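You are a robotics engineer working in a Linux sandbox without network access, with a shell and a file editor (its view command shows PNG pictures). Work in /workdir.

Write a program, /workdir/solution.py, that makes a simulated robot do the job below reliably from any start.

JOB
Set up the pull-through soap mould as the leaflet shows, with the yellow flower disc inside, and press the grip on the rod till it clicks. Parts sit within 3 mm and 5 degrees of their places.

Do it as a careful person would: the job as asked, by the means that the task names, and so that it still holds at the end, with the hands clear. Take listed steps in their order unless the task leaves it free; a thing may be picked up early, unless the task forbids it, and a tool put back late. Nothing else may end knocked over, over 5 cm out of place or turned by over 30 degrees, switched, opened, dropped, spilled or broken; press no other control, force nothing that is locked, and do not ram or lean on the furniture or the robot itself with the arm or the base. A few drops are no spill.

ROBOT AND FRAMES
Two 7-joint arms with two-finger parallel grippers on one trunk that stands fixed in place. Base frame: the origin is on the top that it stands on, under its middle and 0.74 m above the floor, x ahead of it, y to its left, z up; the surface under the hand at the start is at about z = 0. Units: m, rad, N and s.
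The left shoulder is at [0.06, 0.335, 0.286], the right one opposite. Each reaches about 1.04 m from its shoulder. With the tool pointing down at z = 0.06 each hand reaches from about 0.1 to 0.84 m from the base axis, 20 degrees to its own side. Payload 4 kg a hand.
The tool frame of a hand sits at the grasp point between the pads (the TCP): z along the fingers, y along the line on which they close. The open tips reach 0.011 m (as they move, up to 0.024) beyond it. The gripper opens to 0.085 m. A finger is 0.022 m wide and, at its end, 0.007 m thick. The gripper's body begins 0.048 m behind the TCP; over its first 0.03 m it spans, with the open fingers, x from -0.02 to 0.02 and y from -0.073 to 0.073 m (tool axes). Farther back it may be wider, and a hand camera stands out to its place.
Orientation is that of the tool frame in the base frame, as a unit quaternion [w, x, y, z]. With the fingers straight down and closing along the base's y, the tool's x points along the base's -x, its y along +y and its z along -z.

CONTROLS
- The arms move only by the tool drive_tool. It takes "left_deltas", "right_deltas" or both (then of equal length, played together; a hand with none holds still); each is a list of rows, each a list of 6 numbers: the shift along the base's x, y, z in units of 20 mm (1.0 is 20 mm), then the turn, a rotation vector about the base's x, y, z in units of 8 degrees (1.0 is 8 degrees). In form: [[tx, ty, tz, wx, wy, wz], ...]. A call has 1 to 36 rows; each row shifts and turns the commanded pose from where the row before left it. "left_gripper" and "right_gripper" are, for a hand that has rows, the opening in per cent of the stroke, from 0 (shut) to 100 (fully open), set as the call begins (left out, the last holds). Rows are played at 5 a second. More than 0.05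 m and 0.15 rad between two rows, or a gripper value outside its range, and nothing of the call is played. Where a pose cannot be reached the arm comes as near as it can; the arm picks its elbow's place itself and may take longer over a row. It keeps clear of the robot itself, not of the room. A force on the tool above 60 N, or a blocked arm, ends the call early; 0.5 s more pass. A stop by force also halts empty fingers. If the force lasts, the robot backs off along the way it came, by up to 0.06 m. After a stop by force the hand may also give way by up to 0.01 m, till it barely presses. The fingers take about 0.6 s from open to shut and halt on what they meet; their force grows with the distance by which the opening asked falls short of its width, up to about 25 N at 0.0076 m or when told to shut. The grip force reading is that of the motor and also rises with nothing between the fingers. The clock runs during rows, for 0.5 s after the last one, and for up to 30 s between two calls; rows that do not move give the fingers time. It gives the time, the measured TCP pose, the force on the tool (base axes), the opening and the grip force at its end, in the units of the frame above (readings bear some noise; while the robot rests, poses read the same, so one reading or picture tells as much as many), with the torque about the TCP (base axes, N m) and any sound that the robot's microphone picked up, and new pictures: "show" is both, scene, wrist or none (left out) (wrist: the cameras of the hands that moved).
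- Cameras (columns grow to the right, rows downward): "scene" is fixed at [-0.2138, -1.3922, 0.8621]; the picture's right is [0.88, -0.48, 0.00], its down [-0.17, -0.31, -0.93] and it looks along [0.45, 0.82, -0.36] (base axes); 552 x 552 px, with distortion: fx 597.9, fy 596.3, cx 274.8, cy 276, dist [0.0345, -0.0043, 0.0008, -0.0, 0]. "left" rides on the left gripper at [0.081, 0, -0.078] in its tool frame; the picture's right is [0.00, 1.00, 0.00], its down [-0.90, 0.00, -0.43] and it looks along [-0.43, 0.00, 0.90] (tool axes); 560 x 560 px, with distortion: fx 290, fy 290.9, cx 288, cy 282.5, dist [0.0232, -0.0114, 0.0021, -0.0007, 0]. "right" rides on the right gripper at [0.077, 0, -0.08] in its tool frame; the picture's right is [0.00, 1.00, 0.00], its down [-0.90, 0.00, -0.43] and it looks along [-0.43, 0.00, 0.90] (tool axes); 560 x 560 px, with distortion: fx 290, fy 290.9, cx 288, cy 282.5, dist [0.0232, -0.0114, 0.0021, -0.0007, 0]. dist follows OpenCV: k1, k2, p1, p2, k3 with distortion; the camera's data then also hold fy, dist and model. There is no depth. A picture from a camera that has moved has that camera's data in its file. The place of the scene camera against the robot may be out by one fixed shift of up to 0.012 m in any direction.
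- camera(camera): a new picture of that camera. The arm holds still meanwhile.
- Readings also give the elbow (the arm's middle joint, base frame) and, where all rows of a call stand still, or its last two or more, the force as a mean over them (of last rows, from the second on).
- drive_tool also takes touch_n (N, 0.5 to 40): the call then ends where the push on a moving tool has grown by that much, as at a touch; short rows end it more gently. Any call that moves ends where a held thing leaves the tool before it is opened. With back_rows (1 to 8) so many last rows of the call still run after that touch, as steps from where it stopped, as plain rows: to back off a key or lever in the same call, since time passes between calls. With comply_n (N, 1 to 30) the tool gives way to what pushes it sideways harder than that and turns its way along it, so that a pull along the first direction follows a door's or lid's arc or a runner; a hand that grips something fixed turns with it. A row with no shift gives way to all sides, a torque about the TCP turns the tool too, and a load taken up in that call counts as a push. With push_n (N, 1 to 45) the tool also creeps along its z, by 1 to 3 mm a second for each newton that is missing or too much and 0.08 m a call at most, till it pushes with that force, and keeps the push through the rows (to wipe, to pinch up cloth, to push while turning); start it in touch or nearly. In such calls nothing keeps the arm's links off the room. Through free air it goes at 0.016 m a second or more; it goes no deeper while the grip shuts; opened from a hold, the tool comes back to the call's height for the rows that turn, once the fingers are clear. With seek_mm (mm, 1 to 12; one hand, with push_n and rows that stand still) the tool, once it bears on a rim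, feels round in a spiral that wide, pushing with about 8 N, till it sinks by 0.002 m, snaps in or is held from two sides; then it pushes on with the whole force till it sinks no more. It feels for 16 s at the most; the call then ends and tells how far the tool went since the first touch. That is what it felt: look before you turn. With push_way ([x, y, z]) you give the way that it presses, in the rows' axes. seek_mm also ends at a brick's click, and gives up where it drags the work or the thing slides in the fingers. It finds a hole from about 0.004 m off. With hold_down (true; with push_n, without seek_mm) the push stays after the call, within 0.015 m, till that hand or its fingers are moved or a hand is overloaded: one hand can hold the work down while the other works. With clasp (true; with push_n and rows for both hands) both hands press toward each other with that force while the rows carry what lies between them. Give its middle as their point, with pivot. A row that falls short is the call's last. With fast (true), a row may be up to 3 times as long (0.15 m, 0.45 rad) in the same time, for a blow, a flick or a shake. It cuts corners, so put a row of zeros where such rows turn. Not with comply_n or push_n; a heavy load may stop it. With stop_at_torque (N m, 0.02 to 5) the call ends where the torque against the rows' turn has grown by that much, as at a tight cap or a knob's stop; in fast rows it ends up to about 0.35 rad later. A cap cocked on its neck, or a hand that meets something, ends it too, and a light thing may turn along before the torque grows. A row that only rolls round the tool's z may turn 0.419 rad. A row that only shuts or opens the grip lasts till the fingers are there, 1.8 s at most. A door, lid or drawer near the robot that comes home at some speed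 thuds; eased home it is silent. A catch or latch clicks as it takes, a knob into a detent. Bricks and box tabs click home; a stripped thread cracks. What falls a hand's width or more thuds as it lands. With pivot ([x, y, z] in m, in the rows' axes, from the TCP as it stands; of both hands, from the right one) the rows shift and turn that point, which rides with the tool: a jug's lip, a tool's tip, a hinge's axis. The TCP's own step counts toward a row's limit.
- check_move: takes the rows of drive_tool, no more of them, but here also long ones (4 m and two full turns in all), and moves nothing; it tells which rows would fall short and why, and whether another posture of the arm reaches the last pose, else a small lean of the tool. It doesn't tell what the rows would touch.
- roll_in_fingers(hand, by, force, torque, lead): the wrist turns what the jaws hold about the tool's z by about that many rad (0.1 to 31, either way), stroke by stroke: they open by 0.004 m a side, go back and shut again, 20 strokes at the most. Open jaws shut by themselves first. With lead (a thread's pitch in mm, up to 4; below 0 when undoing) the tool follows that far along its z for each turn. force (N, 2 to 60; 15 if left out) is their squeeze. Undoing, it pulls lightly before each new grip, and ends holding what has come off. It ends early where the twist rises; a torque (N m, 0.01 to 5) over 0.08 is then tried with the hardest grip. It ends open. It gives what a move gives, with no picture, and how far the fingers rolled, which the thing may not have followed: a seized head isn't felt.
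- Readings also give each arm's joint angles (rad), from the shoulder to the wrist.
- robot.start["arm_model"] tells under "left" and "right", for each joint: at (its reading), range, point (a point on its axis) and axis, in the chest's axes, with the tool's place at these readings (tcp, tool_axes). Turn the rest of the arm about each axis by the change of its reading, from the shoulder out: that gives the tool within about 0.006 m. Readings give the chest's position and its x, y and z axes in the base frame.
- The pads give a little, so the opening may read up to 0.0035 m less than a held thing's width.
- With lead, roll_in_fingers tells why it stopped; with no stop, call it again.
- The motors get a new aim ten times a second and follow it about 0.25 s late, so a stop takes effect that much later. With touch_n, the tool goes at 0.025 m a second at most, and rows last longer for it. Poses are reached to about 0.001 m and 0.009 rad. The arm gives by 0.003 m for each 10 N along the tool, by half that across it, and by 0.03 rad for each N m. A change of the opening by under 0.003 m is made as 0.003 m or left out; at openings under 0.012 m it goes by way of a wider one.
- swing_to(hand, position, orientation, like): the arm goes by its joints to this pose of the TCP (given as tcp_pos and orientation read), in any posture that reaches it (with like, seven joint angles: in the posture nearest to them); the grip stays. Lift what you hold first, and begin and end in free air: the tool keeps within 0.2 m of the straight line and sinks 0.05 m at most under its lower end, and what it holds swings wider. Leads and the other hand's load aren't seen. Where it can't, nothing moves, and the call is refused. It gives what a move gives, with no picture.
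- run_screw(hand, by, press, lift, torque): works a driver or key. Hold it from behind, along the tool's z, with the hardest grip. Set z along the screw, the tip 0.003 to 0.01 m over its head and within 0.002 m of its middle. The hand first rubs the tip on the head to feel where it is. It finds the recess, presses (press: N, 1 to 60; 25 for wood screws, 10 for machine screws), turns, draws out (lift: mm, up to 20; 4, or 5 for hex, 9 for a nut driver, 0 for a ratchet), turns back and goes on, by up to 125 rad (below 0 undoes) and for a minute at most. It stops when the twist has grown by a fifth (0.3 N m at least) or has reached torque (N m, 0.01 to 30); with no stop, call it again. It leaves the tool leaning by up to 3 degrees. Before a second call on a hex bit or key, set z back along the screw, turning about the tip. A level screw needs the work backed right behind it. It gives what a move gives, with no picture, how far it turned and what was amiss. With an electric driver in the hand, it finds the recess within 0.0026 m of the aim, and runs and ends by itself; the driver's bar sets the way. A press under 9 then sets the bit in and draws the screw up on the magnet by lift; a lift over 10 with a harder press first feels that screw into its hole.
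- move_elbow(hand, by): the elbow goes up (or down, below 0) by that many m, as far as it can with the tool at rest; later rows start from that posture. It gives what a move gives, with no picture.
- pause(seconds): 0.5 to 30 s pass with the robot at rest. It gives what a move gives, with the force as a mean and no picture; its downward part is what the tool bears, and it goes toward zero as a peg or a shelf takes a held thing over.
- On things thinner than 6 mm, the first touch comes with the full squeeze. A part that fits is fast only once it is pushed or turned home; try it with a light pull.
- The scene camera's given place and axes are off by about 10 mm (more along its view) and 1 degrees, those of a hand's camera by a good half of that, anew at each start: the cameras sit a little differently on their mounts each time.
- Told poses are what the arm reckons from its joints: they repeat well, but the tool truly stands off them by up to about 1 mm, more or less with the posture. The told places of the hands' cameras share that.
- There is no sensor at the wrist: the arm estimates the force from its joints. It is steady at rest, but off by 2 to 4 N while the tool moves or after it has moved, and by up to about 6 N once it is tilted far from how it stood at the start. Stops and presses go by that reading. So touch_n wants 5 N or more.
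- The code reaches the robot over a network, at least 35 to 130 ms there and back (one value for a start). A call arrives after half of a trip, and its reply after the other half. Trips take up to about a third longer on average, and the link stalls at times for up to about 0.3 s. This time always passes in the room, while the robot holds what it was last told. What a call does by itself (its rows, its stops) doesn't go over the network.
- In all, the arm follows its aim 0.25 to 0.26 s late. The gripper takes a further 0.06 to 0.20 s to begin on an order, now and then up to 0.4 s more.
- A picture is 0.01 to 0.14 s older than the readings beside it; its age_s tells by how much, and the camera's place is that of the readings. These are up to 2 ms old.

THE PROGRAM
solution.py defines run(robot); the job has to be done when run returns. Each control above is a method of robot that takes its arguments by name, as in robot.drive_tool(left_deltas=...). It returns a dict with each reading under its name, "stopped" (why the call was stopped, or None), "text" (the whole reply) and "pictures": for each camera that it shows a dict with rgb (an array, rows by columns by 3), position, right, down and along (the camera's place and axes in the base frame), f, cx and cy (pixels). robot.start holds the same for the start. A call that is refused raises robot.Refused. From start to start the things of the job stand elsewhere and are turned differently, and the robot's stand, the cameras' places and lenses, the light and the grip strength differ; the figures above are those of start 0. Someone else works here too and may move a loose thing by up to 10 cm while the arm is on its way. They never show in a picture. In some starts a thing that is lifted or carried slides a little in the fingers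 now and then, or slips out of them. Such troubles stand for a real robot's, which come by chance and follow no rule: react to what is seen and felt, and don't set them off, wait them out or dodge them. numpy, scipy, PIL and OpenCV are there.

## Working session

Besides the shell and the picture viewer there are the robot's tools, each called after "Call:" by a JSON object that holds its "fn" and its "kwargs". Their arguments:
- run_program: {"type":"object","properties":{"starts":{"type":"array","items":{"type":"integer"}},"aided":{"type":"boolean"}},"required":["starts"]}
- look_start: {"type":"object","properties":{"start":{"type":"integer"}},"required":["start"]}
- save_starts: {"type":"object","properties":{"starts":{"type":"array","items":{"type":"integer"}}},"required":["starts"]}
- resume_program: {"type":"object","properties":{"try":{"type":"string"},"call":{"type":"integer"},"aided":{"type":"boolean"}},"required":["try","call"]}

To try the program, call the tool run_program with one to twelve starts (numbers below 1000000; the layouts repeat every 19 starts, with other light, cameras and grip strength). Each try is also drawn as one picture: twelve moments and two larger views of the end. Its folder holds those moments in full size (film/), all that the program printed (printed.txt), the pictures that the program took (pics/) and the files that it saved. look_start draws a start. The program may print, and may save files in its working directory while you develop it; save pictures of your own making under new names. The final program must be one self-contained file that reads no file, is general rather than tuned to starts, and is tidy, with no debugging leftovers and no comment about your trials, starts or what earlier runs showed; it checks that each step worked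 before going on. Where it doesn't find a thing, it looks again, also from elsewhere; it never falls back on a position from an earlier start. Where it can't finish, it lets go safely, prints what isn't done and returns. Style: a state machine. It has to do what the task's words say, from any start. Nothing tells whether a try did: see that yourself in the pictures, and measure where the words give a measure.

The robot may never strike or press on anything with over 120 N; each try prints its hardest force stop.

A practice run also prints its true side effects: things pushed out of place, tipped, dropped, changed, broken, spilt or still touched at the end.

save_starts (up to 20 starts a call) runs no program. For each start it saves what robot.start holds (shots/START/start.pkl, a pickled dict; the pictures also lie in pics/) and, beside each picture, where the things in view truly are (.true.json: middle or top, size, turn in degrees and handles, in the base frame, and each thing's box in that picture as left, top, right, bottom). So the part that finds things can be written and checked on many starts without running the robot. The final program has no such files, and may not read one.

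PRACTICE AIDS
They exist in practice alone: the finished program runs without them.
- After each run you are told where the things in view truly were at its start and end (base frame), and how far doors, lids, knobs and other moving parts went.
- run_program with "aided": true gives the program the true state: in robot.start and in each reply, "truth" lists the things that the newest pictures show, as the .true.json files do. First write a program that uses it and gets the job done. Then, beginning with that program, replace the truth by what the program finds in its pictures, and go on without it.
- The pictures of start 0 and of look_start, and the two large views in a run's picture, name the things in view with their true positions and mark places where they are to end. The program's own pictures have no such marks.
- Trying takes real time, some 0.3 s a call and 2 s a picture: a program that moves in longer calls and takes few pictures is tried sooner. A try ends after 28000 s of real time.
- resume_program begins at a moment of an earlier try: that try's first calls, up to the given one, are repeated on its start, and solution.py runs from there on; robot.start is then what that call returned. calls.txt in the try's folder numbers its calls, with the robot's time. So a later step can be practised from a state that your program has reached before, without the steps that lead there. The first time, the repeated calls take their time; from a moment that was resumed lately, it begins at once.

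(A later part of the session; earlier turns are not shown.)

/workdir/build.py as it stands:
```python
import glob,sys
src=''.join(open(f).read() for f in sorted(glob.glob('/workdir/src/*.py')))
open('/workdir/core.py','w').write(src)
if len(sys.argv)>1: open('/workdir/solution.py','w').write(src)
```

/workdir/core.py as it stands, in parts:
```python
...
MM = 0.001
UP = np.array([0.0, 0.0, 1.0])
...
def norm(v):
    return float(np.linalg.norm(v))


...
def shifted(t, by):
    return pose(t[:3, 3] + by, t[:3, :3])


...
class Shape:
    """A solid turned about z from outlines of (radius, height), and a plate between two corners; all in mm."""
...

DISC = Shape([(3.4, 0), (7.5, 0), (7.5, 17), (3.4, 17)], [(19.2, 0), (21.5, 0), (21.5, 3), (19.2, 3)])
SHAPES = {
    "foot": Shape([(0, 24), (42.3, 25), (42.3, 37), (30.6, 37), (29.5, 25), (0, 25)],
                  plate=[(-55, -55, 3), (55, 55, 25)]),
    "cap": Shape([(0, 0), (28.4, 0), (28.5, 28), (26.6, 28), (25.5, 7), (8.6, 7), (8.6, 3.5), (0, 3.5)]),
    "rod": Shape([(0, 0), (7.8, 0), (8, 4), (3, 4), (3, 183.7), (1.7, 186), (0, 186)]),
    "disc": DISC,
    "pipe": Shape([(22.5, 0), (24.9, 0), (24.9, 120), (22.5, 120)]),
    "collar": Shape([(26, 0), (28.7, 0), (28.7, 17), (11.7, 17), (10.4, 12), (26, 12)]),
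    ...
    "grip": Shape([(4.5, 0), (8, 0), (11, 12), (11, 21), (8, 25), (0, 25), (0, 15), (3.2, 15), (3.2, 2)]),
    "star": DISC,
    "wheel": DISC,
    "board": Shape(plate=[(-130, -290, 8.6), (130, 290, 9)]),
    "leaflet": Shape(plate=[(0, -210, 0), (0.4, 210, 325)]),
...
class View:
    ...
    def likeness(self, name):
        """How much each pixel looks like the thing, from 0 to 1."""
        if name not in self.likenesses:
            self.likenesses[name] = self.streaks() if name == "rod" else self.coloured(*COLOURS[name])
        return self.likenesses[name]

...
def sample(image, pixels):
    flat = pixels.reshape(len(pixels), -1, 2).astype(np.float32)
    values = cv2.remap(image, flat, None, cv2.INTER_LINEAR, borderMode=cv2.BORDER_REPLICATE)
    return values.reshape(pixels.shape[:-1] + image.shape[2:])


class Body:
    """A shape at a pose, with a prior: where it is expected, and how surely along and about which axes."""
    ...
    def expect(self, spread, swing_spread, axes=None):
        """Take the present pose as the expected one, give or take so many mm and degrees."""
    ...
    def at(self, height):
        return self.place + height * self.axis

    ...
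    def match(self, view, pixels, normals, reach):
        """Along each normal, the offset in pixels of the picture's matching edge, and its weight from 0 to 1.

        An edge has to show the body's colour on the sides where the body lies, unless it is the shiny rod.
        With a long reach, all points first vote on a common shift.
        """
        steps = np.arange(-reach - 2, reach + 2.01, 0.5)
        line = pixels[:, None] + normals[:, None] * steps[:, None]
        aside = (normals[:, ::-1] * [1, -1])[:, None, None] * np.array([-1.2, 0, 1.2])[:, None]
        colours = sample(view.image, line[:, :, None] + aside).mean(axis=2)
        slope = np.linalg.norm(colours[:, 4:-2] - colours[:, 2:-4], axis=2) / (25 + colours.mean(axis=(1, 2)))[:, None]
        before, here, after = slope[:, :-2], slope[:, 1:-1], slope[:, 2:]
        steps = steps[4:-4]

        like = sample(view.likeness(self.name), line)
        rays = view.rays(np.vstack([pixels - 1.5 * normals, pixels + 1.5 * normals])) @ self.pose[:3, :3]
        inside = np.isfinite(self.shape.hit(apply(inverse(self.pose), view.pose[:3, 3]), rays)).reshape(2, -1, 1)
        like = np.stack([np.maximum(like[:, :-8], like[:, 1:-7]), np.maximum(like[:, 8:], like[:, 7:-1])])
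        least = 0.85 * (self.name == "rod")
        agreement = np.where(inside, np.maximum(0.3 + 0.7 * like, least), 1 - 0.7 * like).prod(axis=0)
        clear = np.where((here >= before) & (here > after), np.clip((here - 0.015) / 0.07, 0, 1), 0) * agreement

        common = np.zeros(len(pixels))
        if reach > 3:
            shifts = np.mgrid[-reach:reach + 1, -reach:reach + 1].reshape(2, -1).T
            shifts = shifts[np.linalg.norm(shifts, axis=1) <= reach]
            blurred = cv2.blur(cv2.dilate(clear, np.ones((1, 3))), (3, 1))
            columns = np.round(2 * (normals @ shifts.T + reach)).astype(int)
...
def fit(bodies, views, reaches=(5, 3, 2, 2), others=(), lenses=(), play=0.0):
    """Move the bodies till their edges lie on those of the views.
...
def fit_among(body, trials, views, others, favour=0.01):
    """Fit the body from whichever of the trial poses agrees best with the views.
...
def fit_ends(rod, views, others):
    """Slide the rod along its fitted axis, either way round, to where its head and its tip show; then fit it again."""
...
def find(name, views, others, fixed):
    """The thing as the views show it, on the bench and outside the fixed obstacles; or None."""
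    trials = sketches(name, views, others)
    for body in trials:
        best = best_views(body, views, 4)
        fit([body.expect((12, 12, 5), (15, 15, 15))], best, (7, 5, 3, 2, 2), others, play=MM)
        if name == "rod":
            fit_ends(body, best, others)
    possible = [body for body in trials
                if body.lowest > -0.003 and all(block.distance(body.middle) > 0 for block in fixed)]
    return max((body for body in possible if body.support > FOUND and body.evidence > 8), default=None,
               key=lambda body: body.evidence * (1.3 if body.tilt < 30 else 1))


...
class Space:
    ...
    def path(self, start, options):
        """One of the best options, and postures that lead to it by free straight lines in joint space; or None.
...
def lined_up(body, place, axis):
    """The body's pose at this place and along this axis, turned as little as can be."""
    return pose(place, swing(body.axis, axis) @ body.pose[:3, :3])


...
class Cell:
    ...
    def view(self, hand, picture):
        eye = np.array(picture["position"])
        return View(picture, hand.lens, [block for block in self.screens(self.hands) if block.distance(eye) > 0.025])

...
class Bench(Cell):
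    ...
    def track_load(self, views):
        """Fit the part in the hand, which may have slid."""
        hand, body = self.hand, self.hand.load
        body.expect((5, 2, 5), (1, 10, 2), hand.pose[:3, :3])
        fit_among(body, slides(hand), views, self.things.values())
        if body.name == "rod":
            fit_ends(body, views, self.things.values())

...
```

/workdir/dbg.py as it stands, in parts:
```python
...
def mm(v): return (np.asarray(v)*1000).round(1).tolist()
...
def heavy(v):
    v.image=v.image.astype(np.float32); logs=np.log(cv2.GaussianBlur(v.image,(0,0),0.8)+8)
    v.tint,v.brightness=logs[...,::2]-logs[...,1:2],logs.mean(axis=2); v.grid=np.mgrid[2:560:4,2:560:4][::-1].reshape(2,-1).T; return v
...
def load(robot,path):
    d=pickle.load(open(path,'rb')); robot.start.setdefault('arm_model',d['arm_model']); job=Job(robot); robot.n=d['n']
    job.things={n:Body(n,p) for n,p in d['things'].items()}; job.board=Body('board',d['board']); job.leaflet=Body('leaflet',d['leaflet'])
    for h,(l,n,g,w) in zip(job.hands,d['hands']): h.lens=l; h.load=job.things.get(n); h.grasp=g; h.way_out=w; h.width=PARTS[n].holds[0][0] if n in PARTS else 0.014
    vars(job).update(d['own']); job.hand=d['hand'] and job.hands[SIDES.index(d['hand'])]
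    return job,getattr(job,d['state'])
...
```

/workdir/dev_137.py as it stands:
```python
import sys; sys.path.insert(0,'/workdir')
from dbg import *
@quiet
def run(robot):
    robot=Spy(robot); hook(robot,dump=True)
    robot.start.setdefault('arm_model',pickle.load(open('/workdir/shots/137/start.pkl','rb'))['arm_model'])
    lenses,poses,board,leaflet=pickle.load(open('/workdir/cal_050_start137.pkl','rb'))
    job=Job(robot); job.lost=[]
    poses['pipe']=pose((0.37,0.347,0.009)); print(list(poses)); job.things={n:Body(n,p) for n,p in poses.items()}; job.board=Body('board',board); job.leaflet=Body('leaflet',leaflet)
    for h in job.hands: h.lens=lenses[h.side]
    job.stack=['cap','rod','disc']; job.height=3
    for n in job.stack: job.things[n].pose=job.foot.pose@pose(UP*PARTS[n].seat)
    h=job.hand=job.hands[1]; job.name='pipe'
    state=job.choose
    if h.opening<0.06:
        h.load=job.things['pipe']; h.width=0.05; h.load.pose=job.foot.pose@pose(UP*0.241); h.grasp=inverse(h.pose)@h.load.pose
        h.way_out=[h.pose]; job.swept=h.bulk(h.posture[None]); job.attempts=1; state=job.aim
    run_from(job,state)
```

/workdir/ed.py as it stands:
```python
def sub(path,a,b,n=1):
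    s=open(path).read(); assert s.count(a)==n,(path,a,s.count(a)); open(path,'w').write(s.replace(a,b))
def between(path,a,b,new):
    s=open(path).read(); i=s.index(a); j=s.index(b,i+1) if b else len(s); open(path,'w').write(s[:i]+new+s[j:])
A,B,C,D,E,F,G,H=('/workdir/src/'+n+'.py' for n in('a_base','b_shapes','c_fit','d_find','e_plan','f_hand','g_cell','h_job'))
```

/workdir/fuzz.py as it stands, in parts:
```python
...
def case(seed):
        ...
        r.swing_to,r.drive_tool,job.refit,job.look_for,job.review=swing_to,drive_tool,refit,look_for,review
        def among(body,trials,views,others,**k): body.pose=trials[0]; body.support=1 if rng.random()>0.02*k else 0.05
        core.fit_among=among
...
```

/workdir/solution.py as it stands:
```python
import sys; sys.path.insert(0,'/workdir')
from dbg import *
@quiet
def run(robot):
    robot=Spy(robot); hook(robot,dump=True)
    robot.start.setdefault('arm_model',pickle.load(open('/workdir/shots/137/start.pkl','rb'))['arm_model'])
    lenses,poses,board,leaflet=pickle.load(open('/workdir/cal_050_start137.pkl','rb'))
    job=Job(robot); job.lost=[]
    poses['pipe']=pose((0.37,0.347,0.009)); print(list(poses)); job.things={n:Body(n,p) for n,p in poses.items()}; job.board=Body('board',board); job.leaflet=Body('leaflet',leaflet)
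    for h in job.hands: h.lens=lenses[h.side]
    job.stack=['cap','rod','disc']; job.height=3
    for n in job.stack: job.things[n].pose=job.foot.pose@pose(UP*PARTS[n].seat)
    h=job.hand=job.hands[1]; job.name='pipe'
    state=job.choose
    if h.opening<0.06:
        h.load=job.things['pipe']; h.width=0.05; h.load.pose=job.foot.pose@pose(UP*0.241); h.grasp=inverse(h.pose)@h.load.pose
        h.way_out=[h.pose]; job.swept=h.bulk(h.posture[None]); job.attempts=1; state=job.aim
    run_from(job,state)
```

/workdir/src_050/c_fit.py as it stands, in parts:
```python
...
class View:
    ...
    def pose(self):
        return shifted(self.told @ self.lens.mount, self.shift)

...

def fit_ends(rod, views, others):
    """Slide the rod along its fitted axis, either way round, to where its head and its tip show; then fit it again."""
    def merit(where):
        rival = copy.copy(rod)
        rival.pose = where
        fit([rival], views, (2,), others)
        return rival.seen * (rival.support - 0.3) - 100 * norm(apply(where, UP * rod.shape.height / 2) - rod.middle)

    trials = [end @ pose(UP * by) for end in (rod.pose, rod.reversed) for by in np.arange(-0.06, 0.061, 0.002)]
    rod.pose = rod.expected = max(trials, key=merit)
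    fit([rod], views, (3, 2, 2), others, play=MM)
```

View /tmp/v.png

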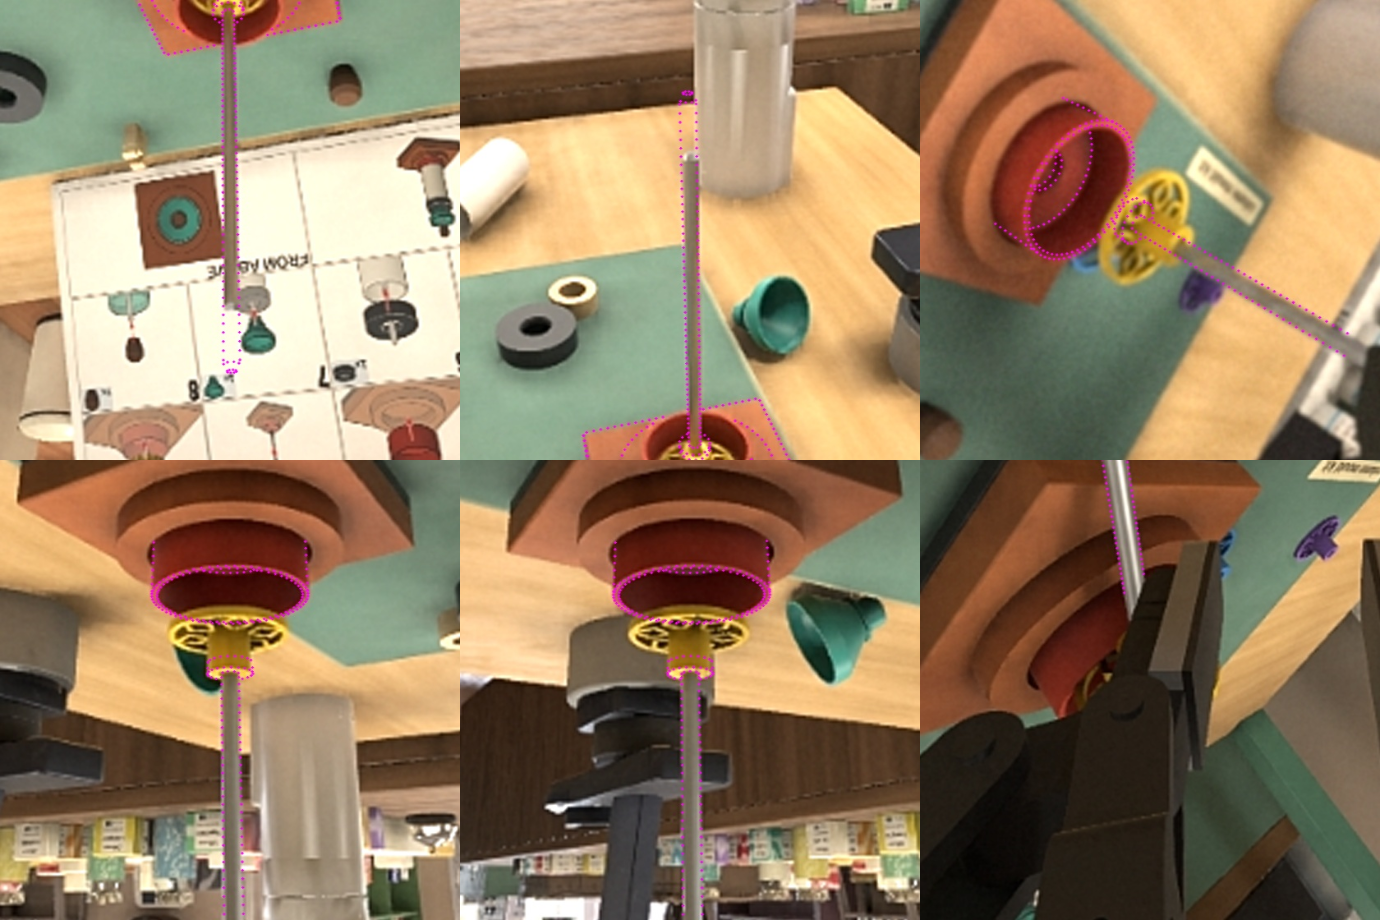

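```bash
cd /workdir && export OMP_NUM_THREADS=1 OPENBLAS_NUM_THREADS=1 && cp core.py core_old.py && cat > /tmp/e2.py <<'EOF'
from ed import *
sub(C,'''        An edge has to show the body's colour on the sides where the body lies, unless it is the shiny rod.
        With a long reach, all points first vote on a common shift.
        """
''','''        An edge has to show the body's colour on the sides where the body lies; the shiny rod may show any but the
        disc's. With a long reach, all points first vote on a common shift.
        """
        def sides(name):
            image = sample(view.likeness(name), line)
            return np.stack([np.maximum(image[:, :-8], image[:, 1:-7]), np.maximum(image[:, 8:], image[:, 7:-1])])

''')
sub(C,'''        like = sample(view.likeness(self.name), line)
''','')
sub(C,'''        like = np.stack([np.maximum(like[:, :-8], like[:, 1:-7]), np.maximum(like[:, 8:], like[:, 7:-1])])
        least = 0.85 * (self.name == "rod")
''','''        like, least = sides(self.name), 0.85 * (1 - sides("disc")) if self.name == "rod" else 0
''')
EOF
python3 /tmp/e2.py && python3 build.py && cat > t45.py <<'EOF'
# rod fits on saved dumps, with the module given
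import sys,glob,pickle,importlib; sys.path.insert(0,'/workdir')
mod=importlib.import_module(sys.argv[1]); sys.modules['core']=mod
from dbg import *
from core import *
for f in sys.argv[2:]:
    try: d=pickle.load(open(f,'rb'))
    except Exception as e: continue
    if 'rod' not in d['names']: continue
    views=[heavy(v) for v in d['views']]; things={n:Body(n,p) for n,p in d['things'].items()}; rod=things['rod']
    if 'foot' in d['names'] and len(d['names'])==2:
        foot=things['foot']; rod.pose=lined_up(rod,foot.at(0.03),foot.axis); p=rod.pose
        fit_among(rod.expect((2,2,4),(1,1,3)),[shifted(rod.pose,foot.axis*u) for u in np.arange(0,0.025,0.004)],views,things.values()); tag='insp'
    elif d['names']==['rod','cap']:
        p=rod.pose; fit_ends(rod.expect((5,2,5),(1,10,2)),views,things.values()); tag='aim '
    else:
        p=rod.pose; fit([rod.expect((2,2,1),(1,1,1))],views,(3,2,2),things.values()); tag='%-4s'%d['names'][0][:4]
    print(f[5:],tag,mm(rod.place-p[:3,3]),'%.2f/%d'%(rod.support,rod.seen))
EOF
python3 t45.py core_old runs/053_start137/fit*.pkl > /tmp/a.txt & python3 t45.py core runs/053_start137/fit*.pkl > /tmp/b.txt; wait; paste /tmp/a.txt <(cut -d' ' -f2- /tmp/b.txt); ls runs/*/fit*.pkl | cut -d/ -f2 | uniq -c | tail -40
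```

```text
053_start137/fit003.pkl pipe [-0.2, -0.1, -0.1] 0.17/200	pipe [-0.2, -0.1, -0.1] 0.15/200
053_start137/fit007.pkl foot [-0.2, 0.2, -0.1] 0.15/275	foot [0.2, 0.3, -0.0] 0.13/275
053_start137/fit011.pkl foot [-0.1, 0.2, -0.3] 0.15/254	foot [0.3, 0.3, -0.3] 0.14/257
053_start137/fit014.pkl insp [-3.9, -1.0, 27.3] 0.22/294	insp [-1.9, -1.2, 27.4] 0.20/294
053_start137/fit017.pkl insp [-3.3, 0.4, 22.0] 0.21/342	insp [0.3, -0.4, 14.7] 0.20/333
053_start137/fit021.pkl rod  [-0.1, 0.1, 0.0] 0.74/150	rod  [-0.1, 0.1, 0.0] 0.73/150
053_start137/fit022.pkl rod  [-0.1, -0.1, 0.1] 0.54/210	rod  [0.2, 0.0, 0.4] 0.48/212
053_start137/fit023.pkl rod  [-0.1, 0.2, 0.0] 0.72/246	rod  [-0.2, 0.3, -0.1] 0.70/246
053_start137/fit026.pkl aim  [0.4, -0.6, 0.4] 0.53/227	aim  [1.3, -3.4, 207.9] 0.65/147
053_start137/fit029.pkl insp [0.7, 0.7, 18.4] 0.59/292	insp [0.5, 0.8, 23.3] 0.57/292
053_start137/fit032.pkl insp [0.5, 0.9, 22.4] 0.63/292	insp [0.5, 0.9, 22.5] 0.60/292
053_start137/fit033.pkl rod  [0.1, 0.1, -0.0] 0.53/166	rod  [0.2, -0.1, -0.0] 0.48/166
053_start137/fit034.pkl rod  [0.1, -0.0, -0.1] 0.50/222	rod  [0.3, -0.1, -0.1] 0.43/222
053_start137/fit035.pkl rod  [0.1, -0.1, -0.2] 0.52/265	rod  [0.2, -0.2, -0.1] 0.44/265
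053_start137/fit038.pkl aim  [-0.1, 0.0, 0.3] 0.57/283	aim  [0.2, -2.5, 207.0] 0.63/204
053_start137/fit041.pkl insp [-0.0, -0.1, 17.4] 0.64/312	insp [-0.0, -0.4, 1.7] 0.59/306
053_start137/fit044.pkl insp [0.0, -0.1, 16.8] 0.58/307	insp [-0.1, -0.1, 1.1] 0.57/272
053_start137/fit045.pkl rod  [0.1, -0.1, 0.3] 0.65/226	rod  [0.1, -0.1, 0.3] 0.65/227
053_start137/fit046.pkl rod  [-0.2, 0.2, 0.2] 0.56/321	rod  [-0.1, 0.1, 0.1] 0.50/321
053_start137/fit047.pkl rod  [-0.2, 0.2, 0.4] 0.61/294	rod  [-0.0, 0.0, 0.3] 0.55/297
053_start137/fit050.pkl aim  [0.0, 0.0, 0.0] 0.60/235	aim  [2.1, 1.2, 189.5] 0.62/184
053_start137/fit053.pkl aim  [0.3, 0.1, 0.2] 0.58/249	aim  [-0.2, -1.8, 189.5] 0.60/199
      2 026_start5
     53 027_start0
     40 027_start1
     60 027_start12
     20 027_start15
     50 027_start17
     50 027_start3
     53 027_start4
     54 027_start8
     55 028_start58
     21 028_start63
     56 028_start66
     25 028_start68
     54 028_start70
     59 028_start71
     50 028_start72
     59 028_start73
     42 028_start75
     54 029_start58
     50 029_start63
     59 029_start68
     55 029_start75
     56 029_start78
     53 029_start81
     52 029_start83
     52 029_start86
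      4 030_start12
      3 030_start58
     57 032_start58
     61 032_start63
     20 032_start82
     54 032_start84
     50 032_start87
     54 032_start88
     54 032_start89
     57 032_start94
      2 035_start82
     25 047_start134
     19 049_start134
     36 053_start137
```

```bash
cd /workdir && export OMP_NUM_THREADS=1 OPENBLAS_NUM_THREADS=1 && cp src_050/c_fit.py src/c_fit.py && cat > /tmp/e3.py <<'EOF'
from ed import *
between(C,'def fit_ends(',None,'''def fit_ends(rod, shapes, views, others):
    """Slide the rod along its fitted axis, either way round and in each shape, to where its ends show; fit it again."""
    def merit(trial):
        rival = copy.copy(rod)
        rival.shape, rival.pose = trial
        middle = rival.middle
        fit([rival], views, (2,), others)
        return rival.seen * (rival.support - 0.3) - 100 * norm(middle - rod.middle)

    poses = [end @ pose(UP * by) for end in (rod.pose, rod.reversed) for by in np.arange(-0.06, 0.061, 0.002)]
    rod.shape, rod.pose = max(itertools.product(shapes, poses), key=merit)
    rod.expected = rod.pose
    fit([rod], views, (3, 2, 2), others, play=MM)
''')
sub(D,'fit_ends(body, best, others)','fit_ends(body, [body.shape], best, others)')
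sub(H,'fit_ends(body, views, self.things.values())','fit_ends(body, (SHAPES["rod"], THREADED), views, self.things.values())')
sub(H,'"""Fit the part in the hand, which may have slid."""','"""Fit the part in the hand, which may have slid; a rod that had toppled may still have the disc on it."""')
sub(B,'''DISC = Shape([(3.4, 0), (7.5, 0), (7.5, 17), (3.4, 17)], [(19.2, 0), (21.5, 0), (21.5, 3), (19.2, 3)])
''','''ROD = [(0, 0), (7.8, 0), (8, 4), (3, 4), (3, 183.7), (1.7, 186), (0, 186)]
DISC = [(3.4, 0), (7.5, 0), (7.5, 17), (3.4, 17)], [(19.2, 0), (21.5, 0), (21.5, 3), (19.2, 3)]
THREADED = Shape(ROD, *np.add(DISC, (0, 4)))    # the rod with the disc on its head
''')
sub(B,'''    "rod": Shape([(0, 0), (7.8, 0), (8, 4), (3, 4), (3, 183.7), (1.7, 186), (0, 186)]),
    "disc": DISC,
''','''    "rod": Shape(ROD),
    "disc": Shape(*DISC),
''')
sub(B,'''    "star": DISC,
    "wheel": DISC,
''','''    "star": Shape(*DISC),
    "wheel": Shape(*DISC),
''')
EOF
python3 /tmp/e3.py && python3 build.py && sed -i "s/fit_ends(rod.expect((5,2,5),(1,10,2)),views,things.values()); tag='aim '/fit_ends(rod.expect((5,2,5),(1,10,2)),(SHAPES['rod'],THREADED),views,things.values()); tag='aim '+str(rod.shape is THREADED)/; s/    if 'rod' not in d\['names'\]: continue/    if d['names']!=['rod','cap']: continue/" t45.py && time python3 t45.py core runs/053_start137/fit*.pkl runs/02[789]*/fit*.pkl runs/03*/fit*.pkl runs/04*/fit*.pkl
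```

```text
053_start137/fit026.pkl aim True [-0.1, -0.3, 2.0] 0.54/535
053_start137/fit038.pkl aim True [-0.6, -1.2, 1.9] 0.52/560
053_start137/fit050.pkl aim True [-1.4, -1.1, -15.0] 0.46/531
053_start137/fit053.pkl aim True [-0.0, 0.2, -16.5] 0.54/584
027_start0/fit015.pkl aim False [0.1, -0.5, -0.4] 0.62/262
027_start12/fit019.pkl aim False [-0.0, 0.1, -0.2] 0.59/273
027_start15/fit015.pkl aim False [0.3, 0.7, -0.1] 0.59/218
027_start17/fit015.pkl aim False [0.1, 0.2, -0.2] 0.68/281
027_start3/fit015.pkl aim False [0.1, -0.2, -0.4] 0.69/223
027_start4/fit015.pkl aim False [-0.4, -0.4, -0.5] 0.69/213
027_start8/fit019.pkl aim False [0.0, 0.1, -0.5] 0.71/252
028_start58/fit020.pkl aim False [-0.4, 0.2, -4.4] 0.69/238
028_start63/fit018.pkl aim False [-2.2, -1.5, 184.2] 0.50/205
028_start66/fit015.pkl aim False [0.1, 0.0, -0.3] 0.67/254
028_start68/fit024.pkl aim False [3.0, 5.0, 184.0] 0.71/166
028_start70/fit019.pkl aim False [0.1, 0.1, 3.3] 0.68/271
028_start71/fit018.pkl aim False [-0.4, -0.2, -1.0] 0.57/203
028_start72/fit015.pkl aim False [0.0, -0.3, -0.2] 0.63/272
028_start73/fit015.pkl aim False [0.3, 0.3, -0.2] 0.64/272
028_start75/fit019.pkl aim False [0.1, 0.0, -0.4] 0.69/206
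029_start58/fit019.pkl aim False [0.0, 0.1, -0.2] 0.63/235
029_start63/fit018.pkl aim False [-0.2, -0.1, -0.2] 0.67/256
029_start68/fit021.pkl aim False [0.1, 0.3, -0.3] 0.71/216
029_start75/fit019.pkl aim False [0.1, 0.1, -0.3] 0.66/230
029_start78/fit021.pkl aim False [-0.3, -0.3, -0.3] 0.66/244
029_start81/fit015.pkl aim False [-0.6, -0.4, -0.1] 0.73/253
029_start83/fit015.pkl aim False [-0.0, -0.0, -0.2] 0.57/227
029_start86/fit015.pkl aim False [0.3, 0.5, -3.7] 0.60/205
029_start86/fit018.pkl aim False [0.2, 0.7, 0.1] 0.64/206
032_start58/fit019.pkl aim False [0.4, 0.4, -0.3] 0.58/279
032_start63/fit018.pkl aim False [-0.3, -0.0, -0.1] 0.74/269
032_start82/fit015.pkl aim False [0.1, 0.3, -0.3] 0.57/218
032_start82/fit018.pkl aim False [0.0, 0.4, -1.4] 0.57/230
032_start84/fit019.pkl aim False [0.2, 0.4, -0.2] 0.56/223
032_start87/fit015.pkl aim False [0.0, -0.4, -0.4] 0.68/239
032_start88/fit020.pkl aim False [-0.4, 0.3, -0.2] 0.63/214
032_start89/fit019.pkl aim False [0.4, 0.2, -0.2] 0.58/196
032_start94/fit019.pkl aim False [-0.2, -0.1, -0.4] 0.65/255
049_start134/fit006.pkl aim True [-2.3, -0.5, 155.9] 0.38/281
049_start134/fit009.pkl aim False [-21.2, 8.6, 228.9] 0.38/97
049_start134/fit012.pkl aim False [-5.7, 3.8, 191.6] 0.31/133
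049_start134/fit015.pkl aim True [-2.5, 1.4, -125.9] 0.39/276
049_start134/fit021.pkl aim False [1.6, 0.5, 181.7] 0.65/222
real	1m43.793s
user	1m24.750s
sys	0m2.056s
```

```bash
cd /workdir && export OMP_NUM_THREADS=1 OPENBLAS_NUM_THREADS=1 && cat > /tmp/e4.py <<'EOF'
from ed import *
sub(H,'''            fit_ends(body, (SHAPES["rod"], THREADED), views, self.things.values())''','''            fit_ends(body, [SHAPES["rod"]] + [THREADED] * ("disc" in self.last_seen), views, self.things.values())''')
sub(H,'"""Fit the part in the hand, which may have slid; a rod that had toppled may still have the disc on it."""','"""Fit the part in the hand, which may have slid; a disc that went missing may be on the rod."""')
EOF
python3 /tmp/e4.py && python3 build.py && python3 -c "
import cv2,numpy as np
ims=[cv2.resize(cv2.imread('runs/'+n),(400,400)) for n in ('028_start63/fit018_0.jpg','028_start63/fit018_1.jpg','028_start68/fit024_0.jpg','028_start68/fit024_1.jpg')]
cv2.imwrite('/tmp/v.png',np.hstack(ims))"; cp dev_137.py solution.py
```

```text
(no output)
```

View /tmp/v.png

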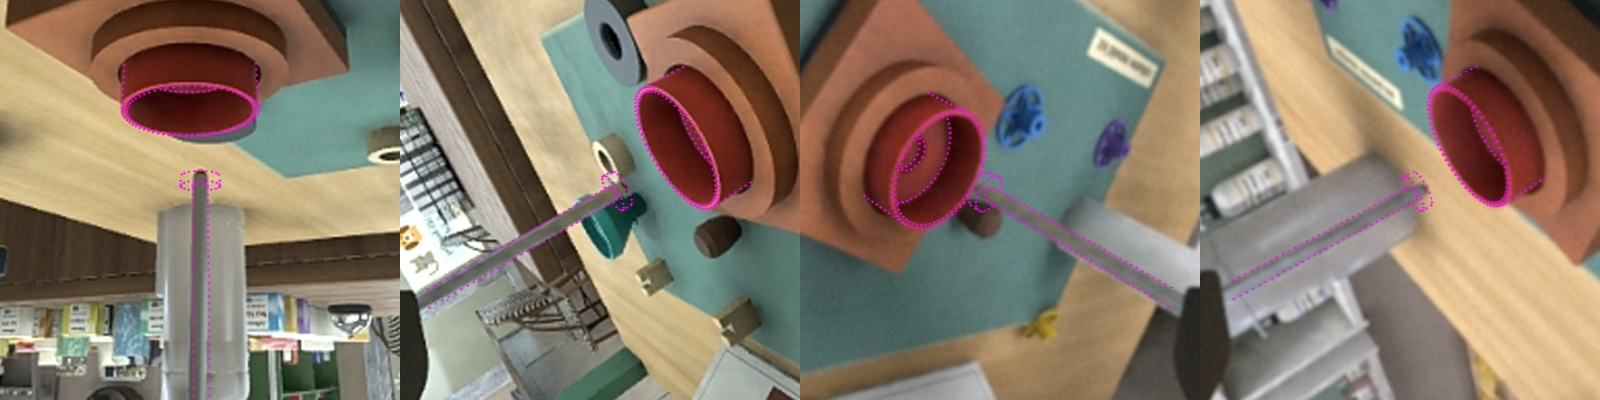

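Call:
{"fn": "resume_program", "kwargs": {"try": "050_start137", "call": 153}}

```text
start 137: the program ran to its end; ended at 1685 s after 517 calls; force stops 0; side effects: none; picture: runs/054_start137/film.png
truly, at the start (base frame, m): column mould foot middle [0.22, 0.085, 0.028], turned -90.0 degrees; mould end cap middle [0.347, 0.055, 0.023], turned -169.0 degrees; pull rod middle [0.374, -0.093, 0.032], turned 0.0 degrees; flower pattern disc middle [0.203, 0.262, 0.018], turned -112.0 degrees; mould pipe middle [0.37, 0.347, 0.069], turned -99.0 degrees; guide collar middle [0.292, -0.095, 0.018], turned 144.0 degrees; pouring spout middle [0.112, -0.038, 0.018], turned -63.0 degrees; rod grip middle [0.349, 0.132, 0.022], turned 49.0 degrees; leaflet middle [0.524, 0.081, 0.133], turned -89.0 degrees; wheel pattern disc middle [0.235, 0.332, 0.018], turned -90.0 degrees; star pattern disc middle [0.235, 0.188, 0.018], turned -90.0 degrees; column mould kit board middle [0.28, 0.085, 0.018], turned -90.0 degrees
truly, at the end (base frame, m): column mould foot middle [0.22, 0.084, 0.028], turned -90.0 degrees; mould end cap middle [0.22, 0.085, 0.049], turned -168.0 degrees; pull rod middle [0.221, 0.085, 0.132], turned -154.0 degrees; mould pipe middle [0.221, 0.085, 0.103], turned -84.0 degrees; guide collar middle [0.221, 0.086, 0.16], turned 83.0 degrees; pouring spout middle [0.221, 0.086, 0.178], turned 37.0 degrees; rod grip middle [0.221, 0.085, 0.226], turned -132.0 degrees; wheel pattern disc middle [0.235, 0.332, 0.018], turned -90.0 degrees; star pattern disc middle [0.235, 0.188, 0.018], turned -90.0 degrees
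['foot', 'cap', 'spout', 'disc', 'star', 'wheel', 'collar', 'grip', 'rod', 'pipe']
aim (pipe): the rod is not where it was
inspect (disc): the disc does not show in the mould
inspect (disc): the disc does not show in the mould
inspect (rod): the rod does not show in the mould
inspect (rod): the rod does not show in the mould
search (cap): the disc does not show on the bench
search (rod): the disc does not show on the bench
The mould is set up.
```

Call:
{"fn": "resume_program", "kwargs": {"try": "050_start137", "call": 140}}

```text
start 137: the program ran to its end; ended at 813 s after 238 calls; force stops 0; side effects: none; picture: runs/055_start137/film.png
truly, at the start (base frame, m): column mould foot middle [0.22, 0.085, 0.028], turned -90.0 degrees; mould end cap middle [0.347, 0.055, 0.023], turned -169.0 degrees; pull rod middle [0.374, -0.093, 0.032], turned 0.0 degrees; flower pattern disc middle [0.203, 0.262, 0.018], turned -112.0 degrees; mould pipe middle [0.37, 0.347, 0.069], turned -99.0 degrees; guide collar middle [0.292, -0.095, 0.018], turned 144.0 degrees; pouring spout middle [0.112, -0.038, 0.018], turned -63.0 degrees; rod grip middle [0.349, 0.132, 0.022], turned 49.0 degrees; leaflet middle [0.524, 0.081, 0.133], turned -89.0 degrees; wheel pattern disc middle [0.235, 0.332, 0.018], turned -90.0 degrees; star pattern disc middle [0.235, 0.188, 0.018], turned -90.0 degrees; column mould kit board middle [0.28, 0.085, 0.018], turned -90.0 degrees
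truly, at the end (base frame, m): column mould foot middle [0.22, 0.085, 0.028], turned -90.0 degrees; mould end cap middle [0.22, 0.086, 0.049], turned -168.0 degrees; pull rod middle [0.221, 0.086, 0.132], turned 150.0 degrees; mould pipe middle [0.22, 0.086, 0.103], turned -102.0 degrees; guide collar middle [0.22, 0.087, 0.16], turned 38.0 degrees; pouring spout middle [0.22, 0.088, 0.178], turned 158.0 degrees; rod grip middle [0.221, 0.086, 0.226], turned 49.0 degrees; wheel pattern disc middle [0.235, 0.332, 0.018], turned -90.0 degrees; star pattern disc middle [0.235, 0.188, 0.018], turned -90.0 degrees
['foot', 'cap', 'spout', 'disc', 'star', 'wheel', 'collar', 'grip', 'rod', 'pipe']
The mould is set up.
```

```bash
cd /workdir && cut -c1-170 runs/055_start137/log.txt | head -30; export OMP_NUM_THREADS=1 OPENBLAS_NUM_THREADS=1; (time python3 t42.py) 2>&1 | cut -c1-330
```

```text
['foot', 'cap', 'spout', 'disc', 'star', 'wheel', 'collar', 'grip', 'rod', 'pipe']
== fetch pipe right #0 t321 real 0
  fit1 #3 | pipe d[0.8 -1.0 0.0] 0.3° t0.3 s0.64/334
  fit2 #5 | pipe d[-0.4 -0.3 0.0] 0.1° t0.3 s0.46/388
  fit3 #7 | pipe d[-0.1 -0.1 0.0] 0.3° t0.4 s0.49/256
== carry pipe right #10 t339 real 17
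== aim pipe right #13 t346 real 25
  among4 #20 | pipe d[-0.6 1.7 -31.7] 0.5° t0.5 s0.49/742
  among5 #20 | rod d[0.8 0.4 -0.3] 0.2° t0.0 s0.65/241
  fit6 #20 | pipe d[-0.6 0.4 -0.0] 0.2° t0.4 s0.46/377 | rod d[-0.3 0.3 0.4] 0.0° t0.0 s0.64/238
  among7 #33 | pipe d[1.0 -0.1 -0.2] 0.1° t0.4 s0.52/652
  fit8 #33 | cap d[0.3 1.0 -0.1] 0.1° t0.3 s0.48/204
  fit9 #33 | pipe d[-0.1 0.8 -0.5] 0.2° t0.3 s0.60/299 | cap d[0.3 0.6 0.4] 0.1° t0.3 s0.48/202
== seat pipe right #37 t401 real 93
   #38 drive_tool stopped in row 5 (right hand): the force on the tool changed by as much as was asked; the commanded pose now lies on the row's line, as far along as the
== inspect pipe right #56 t420 real 129
  fit10 #64 | foot d[0.4 0.8 -0.2] 0.1° t0.2 s0.52/579
  among11 #64 | rod d[0.1 0.7 0.6] 0.4° t0.5 s0.61/130
  among12 #64 | pipe d[0.1 0.3 1.2] 0.6° t0.7 s0.60/315
  fit13 #64 | foot d[-0.3 -0.3 -0.0] 0.1° t0.2 s0.50/582 | pipe d[-0.3 0.2 -0.5] 0.1° t0.8 s0.54/315 | rod d[0.0 -0.3 -0.0] 0.1° t0.5 s0.61/126
== fetch collar right #64 t441 real 147
  fit14 #67 | collar d[0.4 0.5 0.1] 0.3° t0.6 s0.63/219
  fit15 #69 | collar d[-0.5 -0.1 0.0] 0.3° t0.2 s0.64/267
  fit16 #71 | collar d[0.1 -0.1 0.0] 0.1° t0.2 s0.63/287
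== carry collar right #74 t462 real 164
== aim collar right #76 t472 real 176
  among17 #82 | collar d[-0.5 1.2 1.2] 0.5° t0.6 s0.48/497
  among18 #82 | rod d[0.1 0.4 0.2] 0.4° t0.2 s0.74/124
  fit19 #82 | collar d[0.4 0.1 -0.4] 0.1° t0.6 s0.50/242 | rod d[0.3 0.0 -0.1] 0.1° t0.3 s0.75/124
  among20 #92 | collar d[-0.4 0.0 0.3] 0.2° t0.2 s0.49/472
 0 cap1 L16/16 z9/9 o0 | rod2 L28/27 z18/18 o0 | disc2 L43/40 z27/26 o1 | pipe2 L35/27 z37/34 o0 | collar2 L42/22 z36/26 o0 | spout2 L48/24 z34/27 o1 | grip2 L45/28 z33/26 o1  [] 33s
 1 collar1 L8/8 z9/9 o0 | cap1 L28/27 z9/9 o0 | rod2 L22/21 z18/18 o0 | disc2 L54/38 z28/26 o0 | pipe2 L60/51 z37/34 o0 | collar2 L31/21 z31/26 o0 | spout2 L31/27 z28/27 o2 | grip2 L31/27 z28/26 o0  [] 40s
 2 cap1 L16/15 z9/9 o0 | rod2 L34/25 z19/18 o0 | disc3 L37/22 z32/26 o0 | pipe1 L41/37 z34/34 o0 | collar2 L34/29 z28/26 o0 | spout3 L51/21 z32/27 o3 | grip2 L33/26 z29/26 o0  [] 30s
 3 cap1 L13/13 z9/9 o0 | rod2 L26/25 z19/18 o0 | disc2 L38/21 z33/26 o0 | pipe3 L60/49 z36/34 o8 | collar2 L42/31 z33/26 o0 | spout2 L41/26 z33/27 o0 | grip2 L31/22 z31/26 o0  [] 30s
 4 cap1 L13/13 z9/9 o0 | rod2 L30/25 z19/18 o0 | disc2 L31/25 z29/26 o0 | pipe3 L47/36 z36/34 o0 | collar2 L41/26 z34/26 o0 | spout3 L65/37 z13/11 o6 | spout2 L48/27 z30/27 o2 | grip2 L39/22 z35/26 o0  [tight -6 mm obstacle 1/19 at 0/60; tight -3 mm obstacle 8/32 at 0/90] 37s
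 5 cap1 L16/16 z9/9 o0 | rod3 L56/25 z23/18 o5 | disc3 L51/37 z31/26 o0 | pipe2 L52/31 z38/34 o0 | collar2 L41/21 z36/26 o0 | spout2 L49/31 z31/27 o4 | grip3 L27/25 z27/26 o0  [] 36s
 6 cap1 L19/19 z9/9 o0 | rod2 L26/25 z19/18 o0 | disc2 L33/28 z29/26 o0 | pipe2 L55/33 z46/34 o0 | collar3 L40/21 z32/26 o0 | spout2 L32/30 z29/27 o0 | grip2 L33/21 z31/26 o0  [] 30s
 7 cap1 L12/12 z9/9 o0 | rod2 L36/25 z19/18 o0 | disc2 L32/23 z31/26 o0 | pipe2 L55/32 z42/34 o0 | collar2 L37/22 z31/26 o0 | spout1 L41/32 z31/27 o0 | grip2 L32/20 z27/26 o0  [] 34s
 8 cap1 L26/26 z9/9 o0 | rod2 L36/24 z25/18 o0 | disc2 L50/29 z36/26 o0 | pipe3 L73/55 z36/34 o8 | collar2 L38/30 z29/26 o0 | spout2 L27/22 z30/27 o0 | grip2 L36/25 z33/26 o0  [] 32s
 9 cap1 L23/22 z9/9 o0 | rod2 L33/28 z21/18 o0 | disc2 L30/25 z28/26 o0 | pipe2 L64/35 z46/34 o0 | collar2 L41/23 z33/26 o0 | spout2 L49/36 z35/27 o1 | grip2 L58/22 z45/26 o0  [] 33s
10 cap1 L13/13 z9/9 o0 | rod2 L31/22 z21/18 o0 | disc2 L44/34 z29/26 o0 | pipe3 L45/35 z39/34 o0 | collar2 L39/22 z34/26 o1 | spout2 L36/26 z32/27 o0 | grip2 L31/26 z27/26 o0  [] 34s
11 cap1 L20/19 z9/9 o0 | rod2 L31/21 z20/18 o0 | disc2 L49/37 z29/26 o1 | pipe2 L38/34 z36/34 o0 | collar3 L30/22 z28/26 o0 | spout2 L32/28 z29/27 o0 | grip2 L39/20 z33/26 o0  [] 38s
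12 cap1 L18/18 z9/9 o0 | rod2 L30/26 z22/18 o0 | disc2 L37/25 z32/26 o0 | pipe2 L36/29 z36/34 o0 | collar3 L30/21 z27/26 o0 | spout2 L37/28 z32/27 o0 | grip2 L31/22 z28/26 o0  [] 44s
13 cap1 L13/13 z9/9 o0 | rod2 L29/26 z21/18 o0 | disc4 L57/39 z29/26 o0 | pipe2 L47/37 z39/34 o0 | collar2 L27/21 z28/26 o0 | spout2 L63/33 z39/27 o0 | grip3 L35/21 z30/26 o0  [] 39s
14 cap1 L16/16 z9/9 o0 | rod2 L22/21 z18/18 o0 | disc2 L47/26 z29/26 o0 | pipe3 L45/34 z40/34 o0 | collar2 L44/27 z33/26 o0 | spout2 L37/31 z31/27 o0 | grip3 L44/20 z27/26 o0  [] 35s
15 cap1 L20/19 z9/9 o0 | rod2 L26/25 z18/18 o0 | disc2 L32/26 z29/26 o0 | pipe3 L95/48 z40/34 o10 | collar2 L39/23 z31/26 o0 | spout1 L36/31 z29/27 o0 | grip2 L40/20 z37/26 o0  [] 35s
16 cap1 L18/18 z9/9 o0 | rod2 L27/21 z22/18 o0 | disc2 L35/25 z32/26 o0 | pipe2 L60/34 z39/34 o0 | collar3 L57/21 z43/26 o0 | spout2 L33/30 z29/27 o0 | grip2 L46/21 z38/26 o0  [] 38s
17 cap1 L17/17 z9/9 o0 | rod2 L32/25 z21/18 o0 | disc2 L38/28 z32/26 o0 | pipe3 L59/35 z41/34 o0 | collar2 L42/26 z29/26 o3 | spout3 L45/39 z30/27 o3 | grip2 L39/24 z33/26 o0  [] 28s
18 cap1 L18/18 z9/9 o0 | rod2 L36/27 z22/18 o0 | disc2 L38/21 z31/26 o4 | pipe1 L41/37 z35/34 o0 | collar2 L41/34 z31/26 o0 | spout2 L39/31 z32/27 o0 | grip3 L24/21 z27/26 o0  [] 36s

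real	5m52.316s
user	10m44.343s
sys	0m17.956s
```

```bash
cd /workdir && export OMP_NUM_THREADS=1 OPENBLAS_NUM_THREADS=1 && python3 build.py 1 && cmp core.py solution.py && awk 'length>120' solution.py | head; diff final_050.py solution.py; (time timeout 560 python3 fuzz.py 0 14) 2>&1 | cut -c1-330
```

```text
317c317,319
< DISC = Shape([(3.4, 0), (7.5, 0), (7.5, 17), (3.4, 17)], [(19.2, 0), (21.5, 0), (21.5, 3), (19.2, 3)])
---
> ROD = [(0, 0), (7.8, 0), (8, 4), (3, 4), (3, 183.7), (1.7, 186), (0, 186)]
> DISC = [(3.4, 0), (7.5, 0), (7.5, 17), (3.4, 17)], [(19.2, 0), (21.5, 0), (21.5, 3), (19.2, 3)]
> THREADED = Shape(ROD, *np.add(DISC, (0, 4)))    # the rod with the disc on its head
322,323c324,325
<     "rod": Shape([(0, 0), (7.8, 0), (8, 4), (3, 4), (3, 183.7), (1.7, 186), (0, 186)]),
<     "disc": DISC,
---
>     "rod": Shape(ROD),
>     "disc": Shape(*DISC),
329,330c331,332
<     "star": DISC,
<     "wheel": DISC,
---
>     "star": Shape(*DISC),
>     "wheel": Shape(*DISC),
656,658c658,660
< def fit_ends(rod, views, others):
<     """Slide the rod along its fitted axis, either way round, to where its head and its tip show; then fit it again."""
<     def merit(where):
---
> def fit_ends(rod, shapes, views, others):
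>     """Slide the rod along its fitted axis, either way round and in each shape, to where its ends show; fit it again."""
>     def merit(trial):
660c662,663
<         rival.pose = where
---
>         rival.shape, rival.pose = trial
>         middle = rival.middle
662c665
<         return rival.seen * (rival.support - 0.3) - 100 * norm(apply(where, UP * rod.shape.height / 2) - rod.middle)
---
>         return rival.seen * (rival.support - 0.3) - 100 * norm(middle - rod.middle)
664,665c667,669
<     trials = [end @ pose(UP * by) for end in (rod.pose, rod.reversed) for by in np.arange(-0.06, 0.061, 0.002)]
<     rod.pose = rod.expected = max(trials, key=merit)
---
>     poses = [end @ pose(UP * by) for end in (rod.pose, rod.reversed) for by in np.arange(-0.06, 0.061, 0.002)]
>     rod.shape, rod.pose = max(itertools.product(shapes, poses), key=merit)
>     rod.expected = rod.pose
825c829
<             fit_ends(body, best, others)
---
>             fit_ends(body, [body.shape], best, others)
1071a1076
> RUN_DOWN = {"pipe": 0.03}   # the room that is kept under a part which may run down between the pads
1146c1151,1154
<         return np.vstack([points, apply(self.grasp, self.load.shape.skin)]) if self.load else points
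---
>         if not self.load:
>             return points
>         shape, run = self.load.shape, RUN_DOWN.get(self.load.name, 0)
>         return np.vstack([points, apply(self.grasp, shape.skin - UP * run * (1 - shape.skin[:, 2:] / shape.height))])
1571,1573c1579,1584
<     reach = np.linalg.norm(apply(hand.grasp, hand.load.shape.skin), axis=1).max()
<     return [hand.pose @ pose((0.008 * x, 0, 0.008 * z), rotation([0, turn * min(0.01 / reach, 0.2), 0])) @ hand.grasp
<             for x, z, turn in itertools.product((0, -1, 1), (0, -1, 1), (0, -1, 1))]
---
>     tool, shape = hand.pose, hand.load.shape
>     reach = np.linalg.norm(apply(hand.grasp, shape.skin), axis=1).max()
>     shifts = [(0.008 * x, 0, 0.008 * z) for x, z in itertools.product((0, -1, 1), repeat=2)]
>     shifts += [-run * hand.grasp[:3, 2] for run in np.arange(0.016, min(shape.height / 2.5, 0.05), 0.008)]
>     return [tool @ pose(shift, rotation([0, turn * min(0.01 / reach, 0.2), 0])) @ hand.grasp
>             for shift, turn in itertools.product(shifts, (0, -1, 1))]
1632c1643
<         """Fit the part in the hand, which may have slid."""
---
>         """Fit the part in the hand, which may have slid; a disc that went missing may be on the rod."""
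1637c1648
<             fit_ends(body, views, self.things.values())
---
>             fit_ends(body, [SHAPES["rod"]] + [THREADED] * ("disc" in self.last_seen), views, self.things.values())
1668c1679,1680
<         rise = guide.at(guide.shape.height + 0.025)[2] - self.foot.at(part.seat + part.drop)[2]
---
>         arrival = guide.at(guide.shape.height + 0.025 + RUN_DOWN.get(self.name, 0))
>         rise = arrival[2] - self.foot.at(part.seat + part.drop)[2]
1927a1940,1941
>         if self.stack and not self.checked and "foot" in self.things:
>             return self.inspect
1930,1931d1943
<         if self.stack and not self.checked:
<             return self.inspect
1943c1955
<         """Look for the first of the lost things."""
---
>         """Look for the first of the lost things; the next part may also have gone into the mould."""
1948c1960,1963
<             raise Trouble(f"the {name} is nowhere to be seen")
---
>             if name == self.due and "foot" in self.things:
>                 self.things[name] = Body(name, self.foot.pose @ pose(UP * PARTS[name].seat))
>                 self.stack_up()
>             raise Trouble(f"the {name} does not show on the bench")
multiprocessing.pool.RemoteTraceback: 
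"""
Traceback (most recent call last):
  File "/workdir/fuzz.py", line 48, in case
    return '%d k%.1f troubles %d calls %d cpu %.0f: %s %s'%(seed,k,len(lines)-1,r.n,time.process_time()-t,lines[-1][:70] if 'set up' in lines[-1] else lines[-3:],res)
                                                                                                                                        ~~~~~^^^^
IndexError: list index out of range
"""

The above exception was the direct cause of the following exception:

Traceback (most recent call last):
  File "/workdir/fuzz.py", line 51, in <module>
    for o in Pool(2).imap(case,range(int(sys.argv[1]),int(sys.argv[2]))): print(o,flush=True)
             ~~~~~~~~~~~~^^^^^^^^^^^^^^^^^^^^^^^^^^^^^^^^^^^^^^^^^^^^^^^
IndexError: list index out of range

real	0m6.259s
user	0m11.028s
sys	0m0.718s
```

```bash
cd /workdir && export OMP_NUM_THREADS=1 OPENBLAS_NUM_THREADS=1 && sed -i 's/def among(body,trials,views,others,\*\*k): body.pose/def among(body,trials,views,others,**kw): body.pose/; s/    return .%d k%.1f troubles/    lines=lines or [""]\n&/' fuzz.py && (time timeout 570 python3 fuzz.py 0 16) 2>&1 | cut -c1-400
```

```text
0 k3.0 troubles 15 calls 370 cpu 54: The mould is set up. 
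1 k1.0 troubles 4 calls 384 cpu 52: The mould is set up. 
2 k3.0 troubles 15 calls 290 cpu 39: The mould is set up. 
3 k3.0 troubles 23 calls 307 cpu 43: The mould is set up. 
4 k3.0 troubles 13 calls 265 cpu 35: The mould is set up. 
5 k3.0 troubles 17 calls 289 cpu 47: The mould is set up. 
6 k1.0 troubles 8 calls 340 cpu 49: The mould is set up. 
7 k3.0 troubles 24 calls 418 cpu 66: The mould is set up. 
8 k3.0 troubles 18 calls 357 cpu 43: The mould is set up. 
9 k1.0 troubles 4 calls 252 cpu 38: The mould is set up. 
10 k3.0 troubles 26 calls 394 cpu 51: The mould is set up. 
11 k0.5 troubles 0 calls 261 cpu 37: The mould is set up. 
12 k1.0 troubles 1 calls 268 cpu 38: The mould is set up. 
13 k3.0 troubles 31 calls 482 cpu 80: The mould is set up. 
14 k0.5 troubles 1 calls 243 cpu 38: The mould is set up. 
15 k3.0 troubles 17 calls 311 cpu 49: The mould is set up. 

real	6m39.502s
user	12m21.050s
sys	0m18.596s
```

```bash
cd /workdir && cp solution.py final_056.py && rm -rf src_056 && cp -r src src_056 && python3 -c "import ast;ast.parse(open('solution.py').read())" && head -30 solution.py
```

```text
"""Sets up the pull-through soap mould: cap, rod, flower disc, pipe, collar, spout and grip go into the foot.

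The things are found by their colours and fitted to their edges in the hand cameras' pictures. One hand
carries each part while the other looks on from two sides. The state machine is the class Job, at the end.
"""

import collections
import contextlib
import copy
import itertools

import cv2
import numpy as np
from scipy.optimize import minimize
from scipy.spatial.transform import Rotation

MM = 0.001
UP = np.array([0.0, 0.0, 1.0])
SIDES = ("left", "right")
RANDOM = np.random.default_rng(0)


# ----------------------------------------------------------------------------
# Poses (4 x 4 matrices in the base frame)
# ----------------------------------------------------------------------------

def unit(v):
    return v / np.maximum(np.linalg.norm(v, axis=-1, keepdims=True), 1e-12)
```

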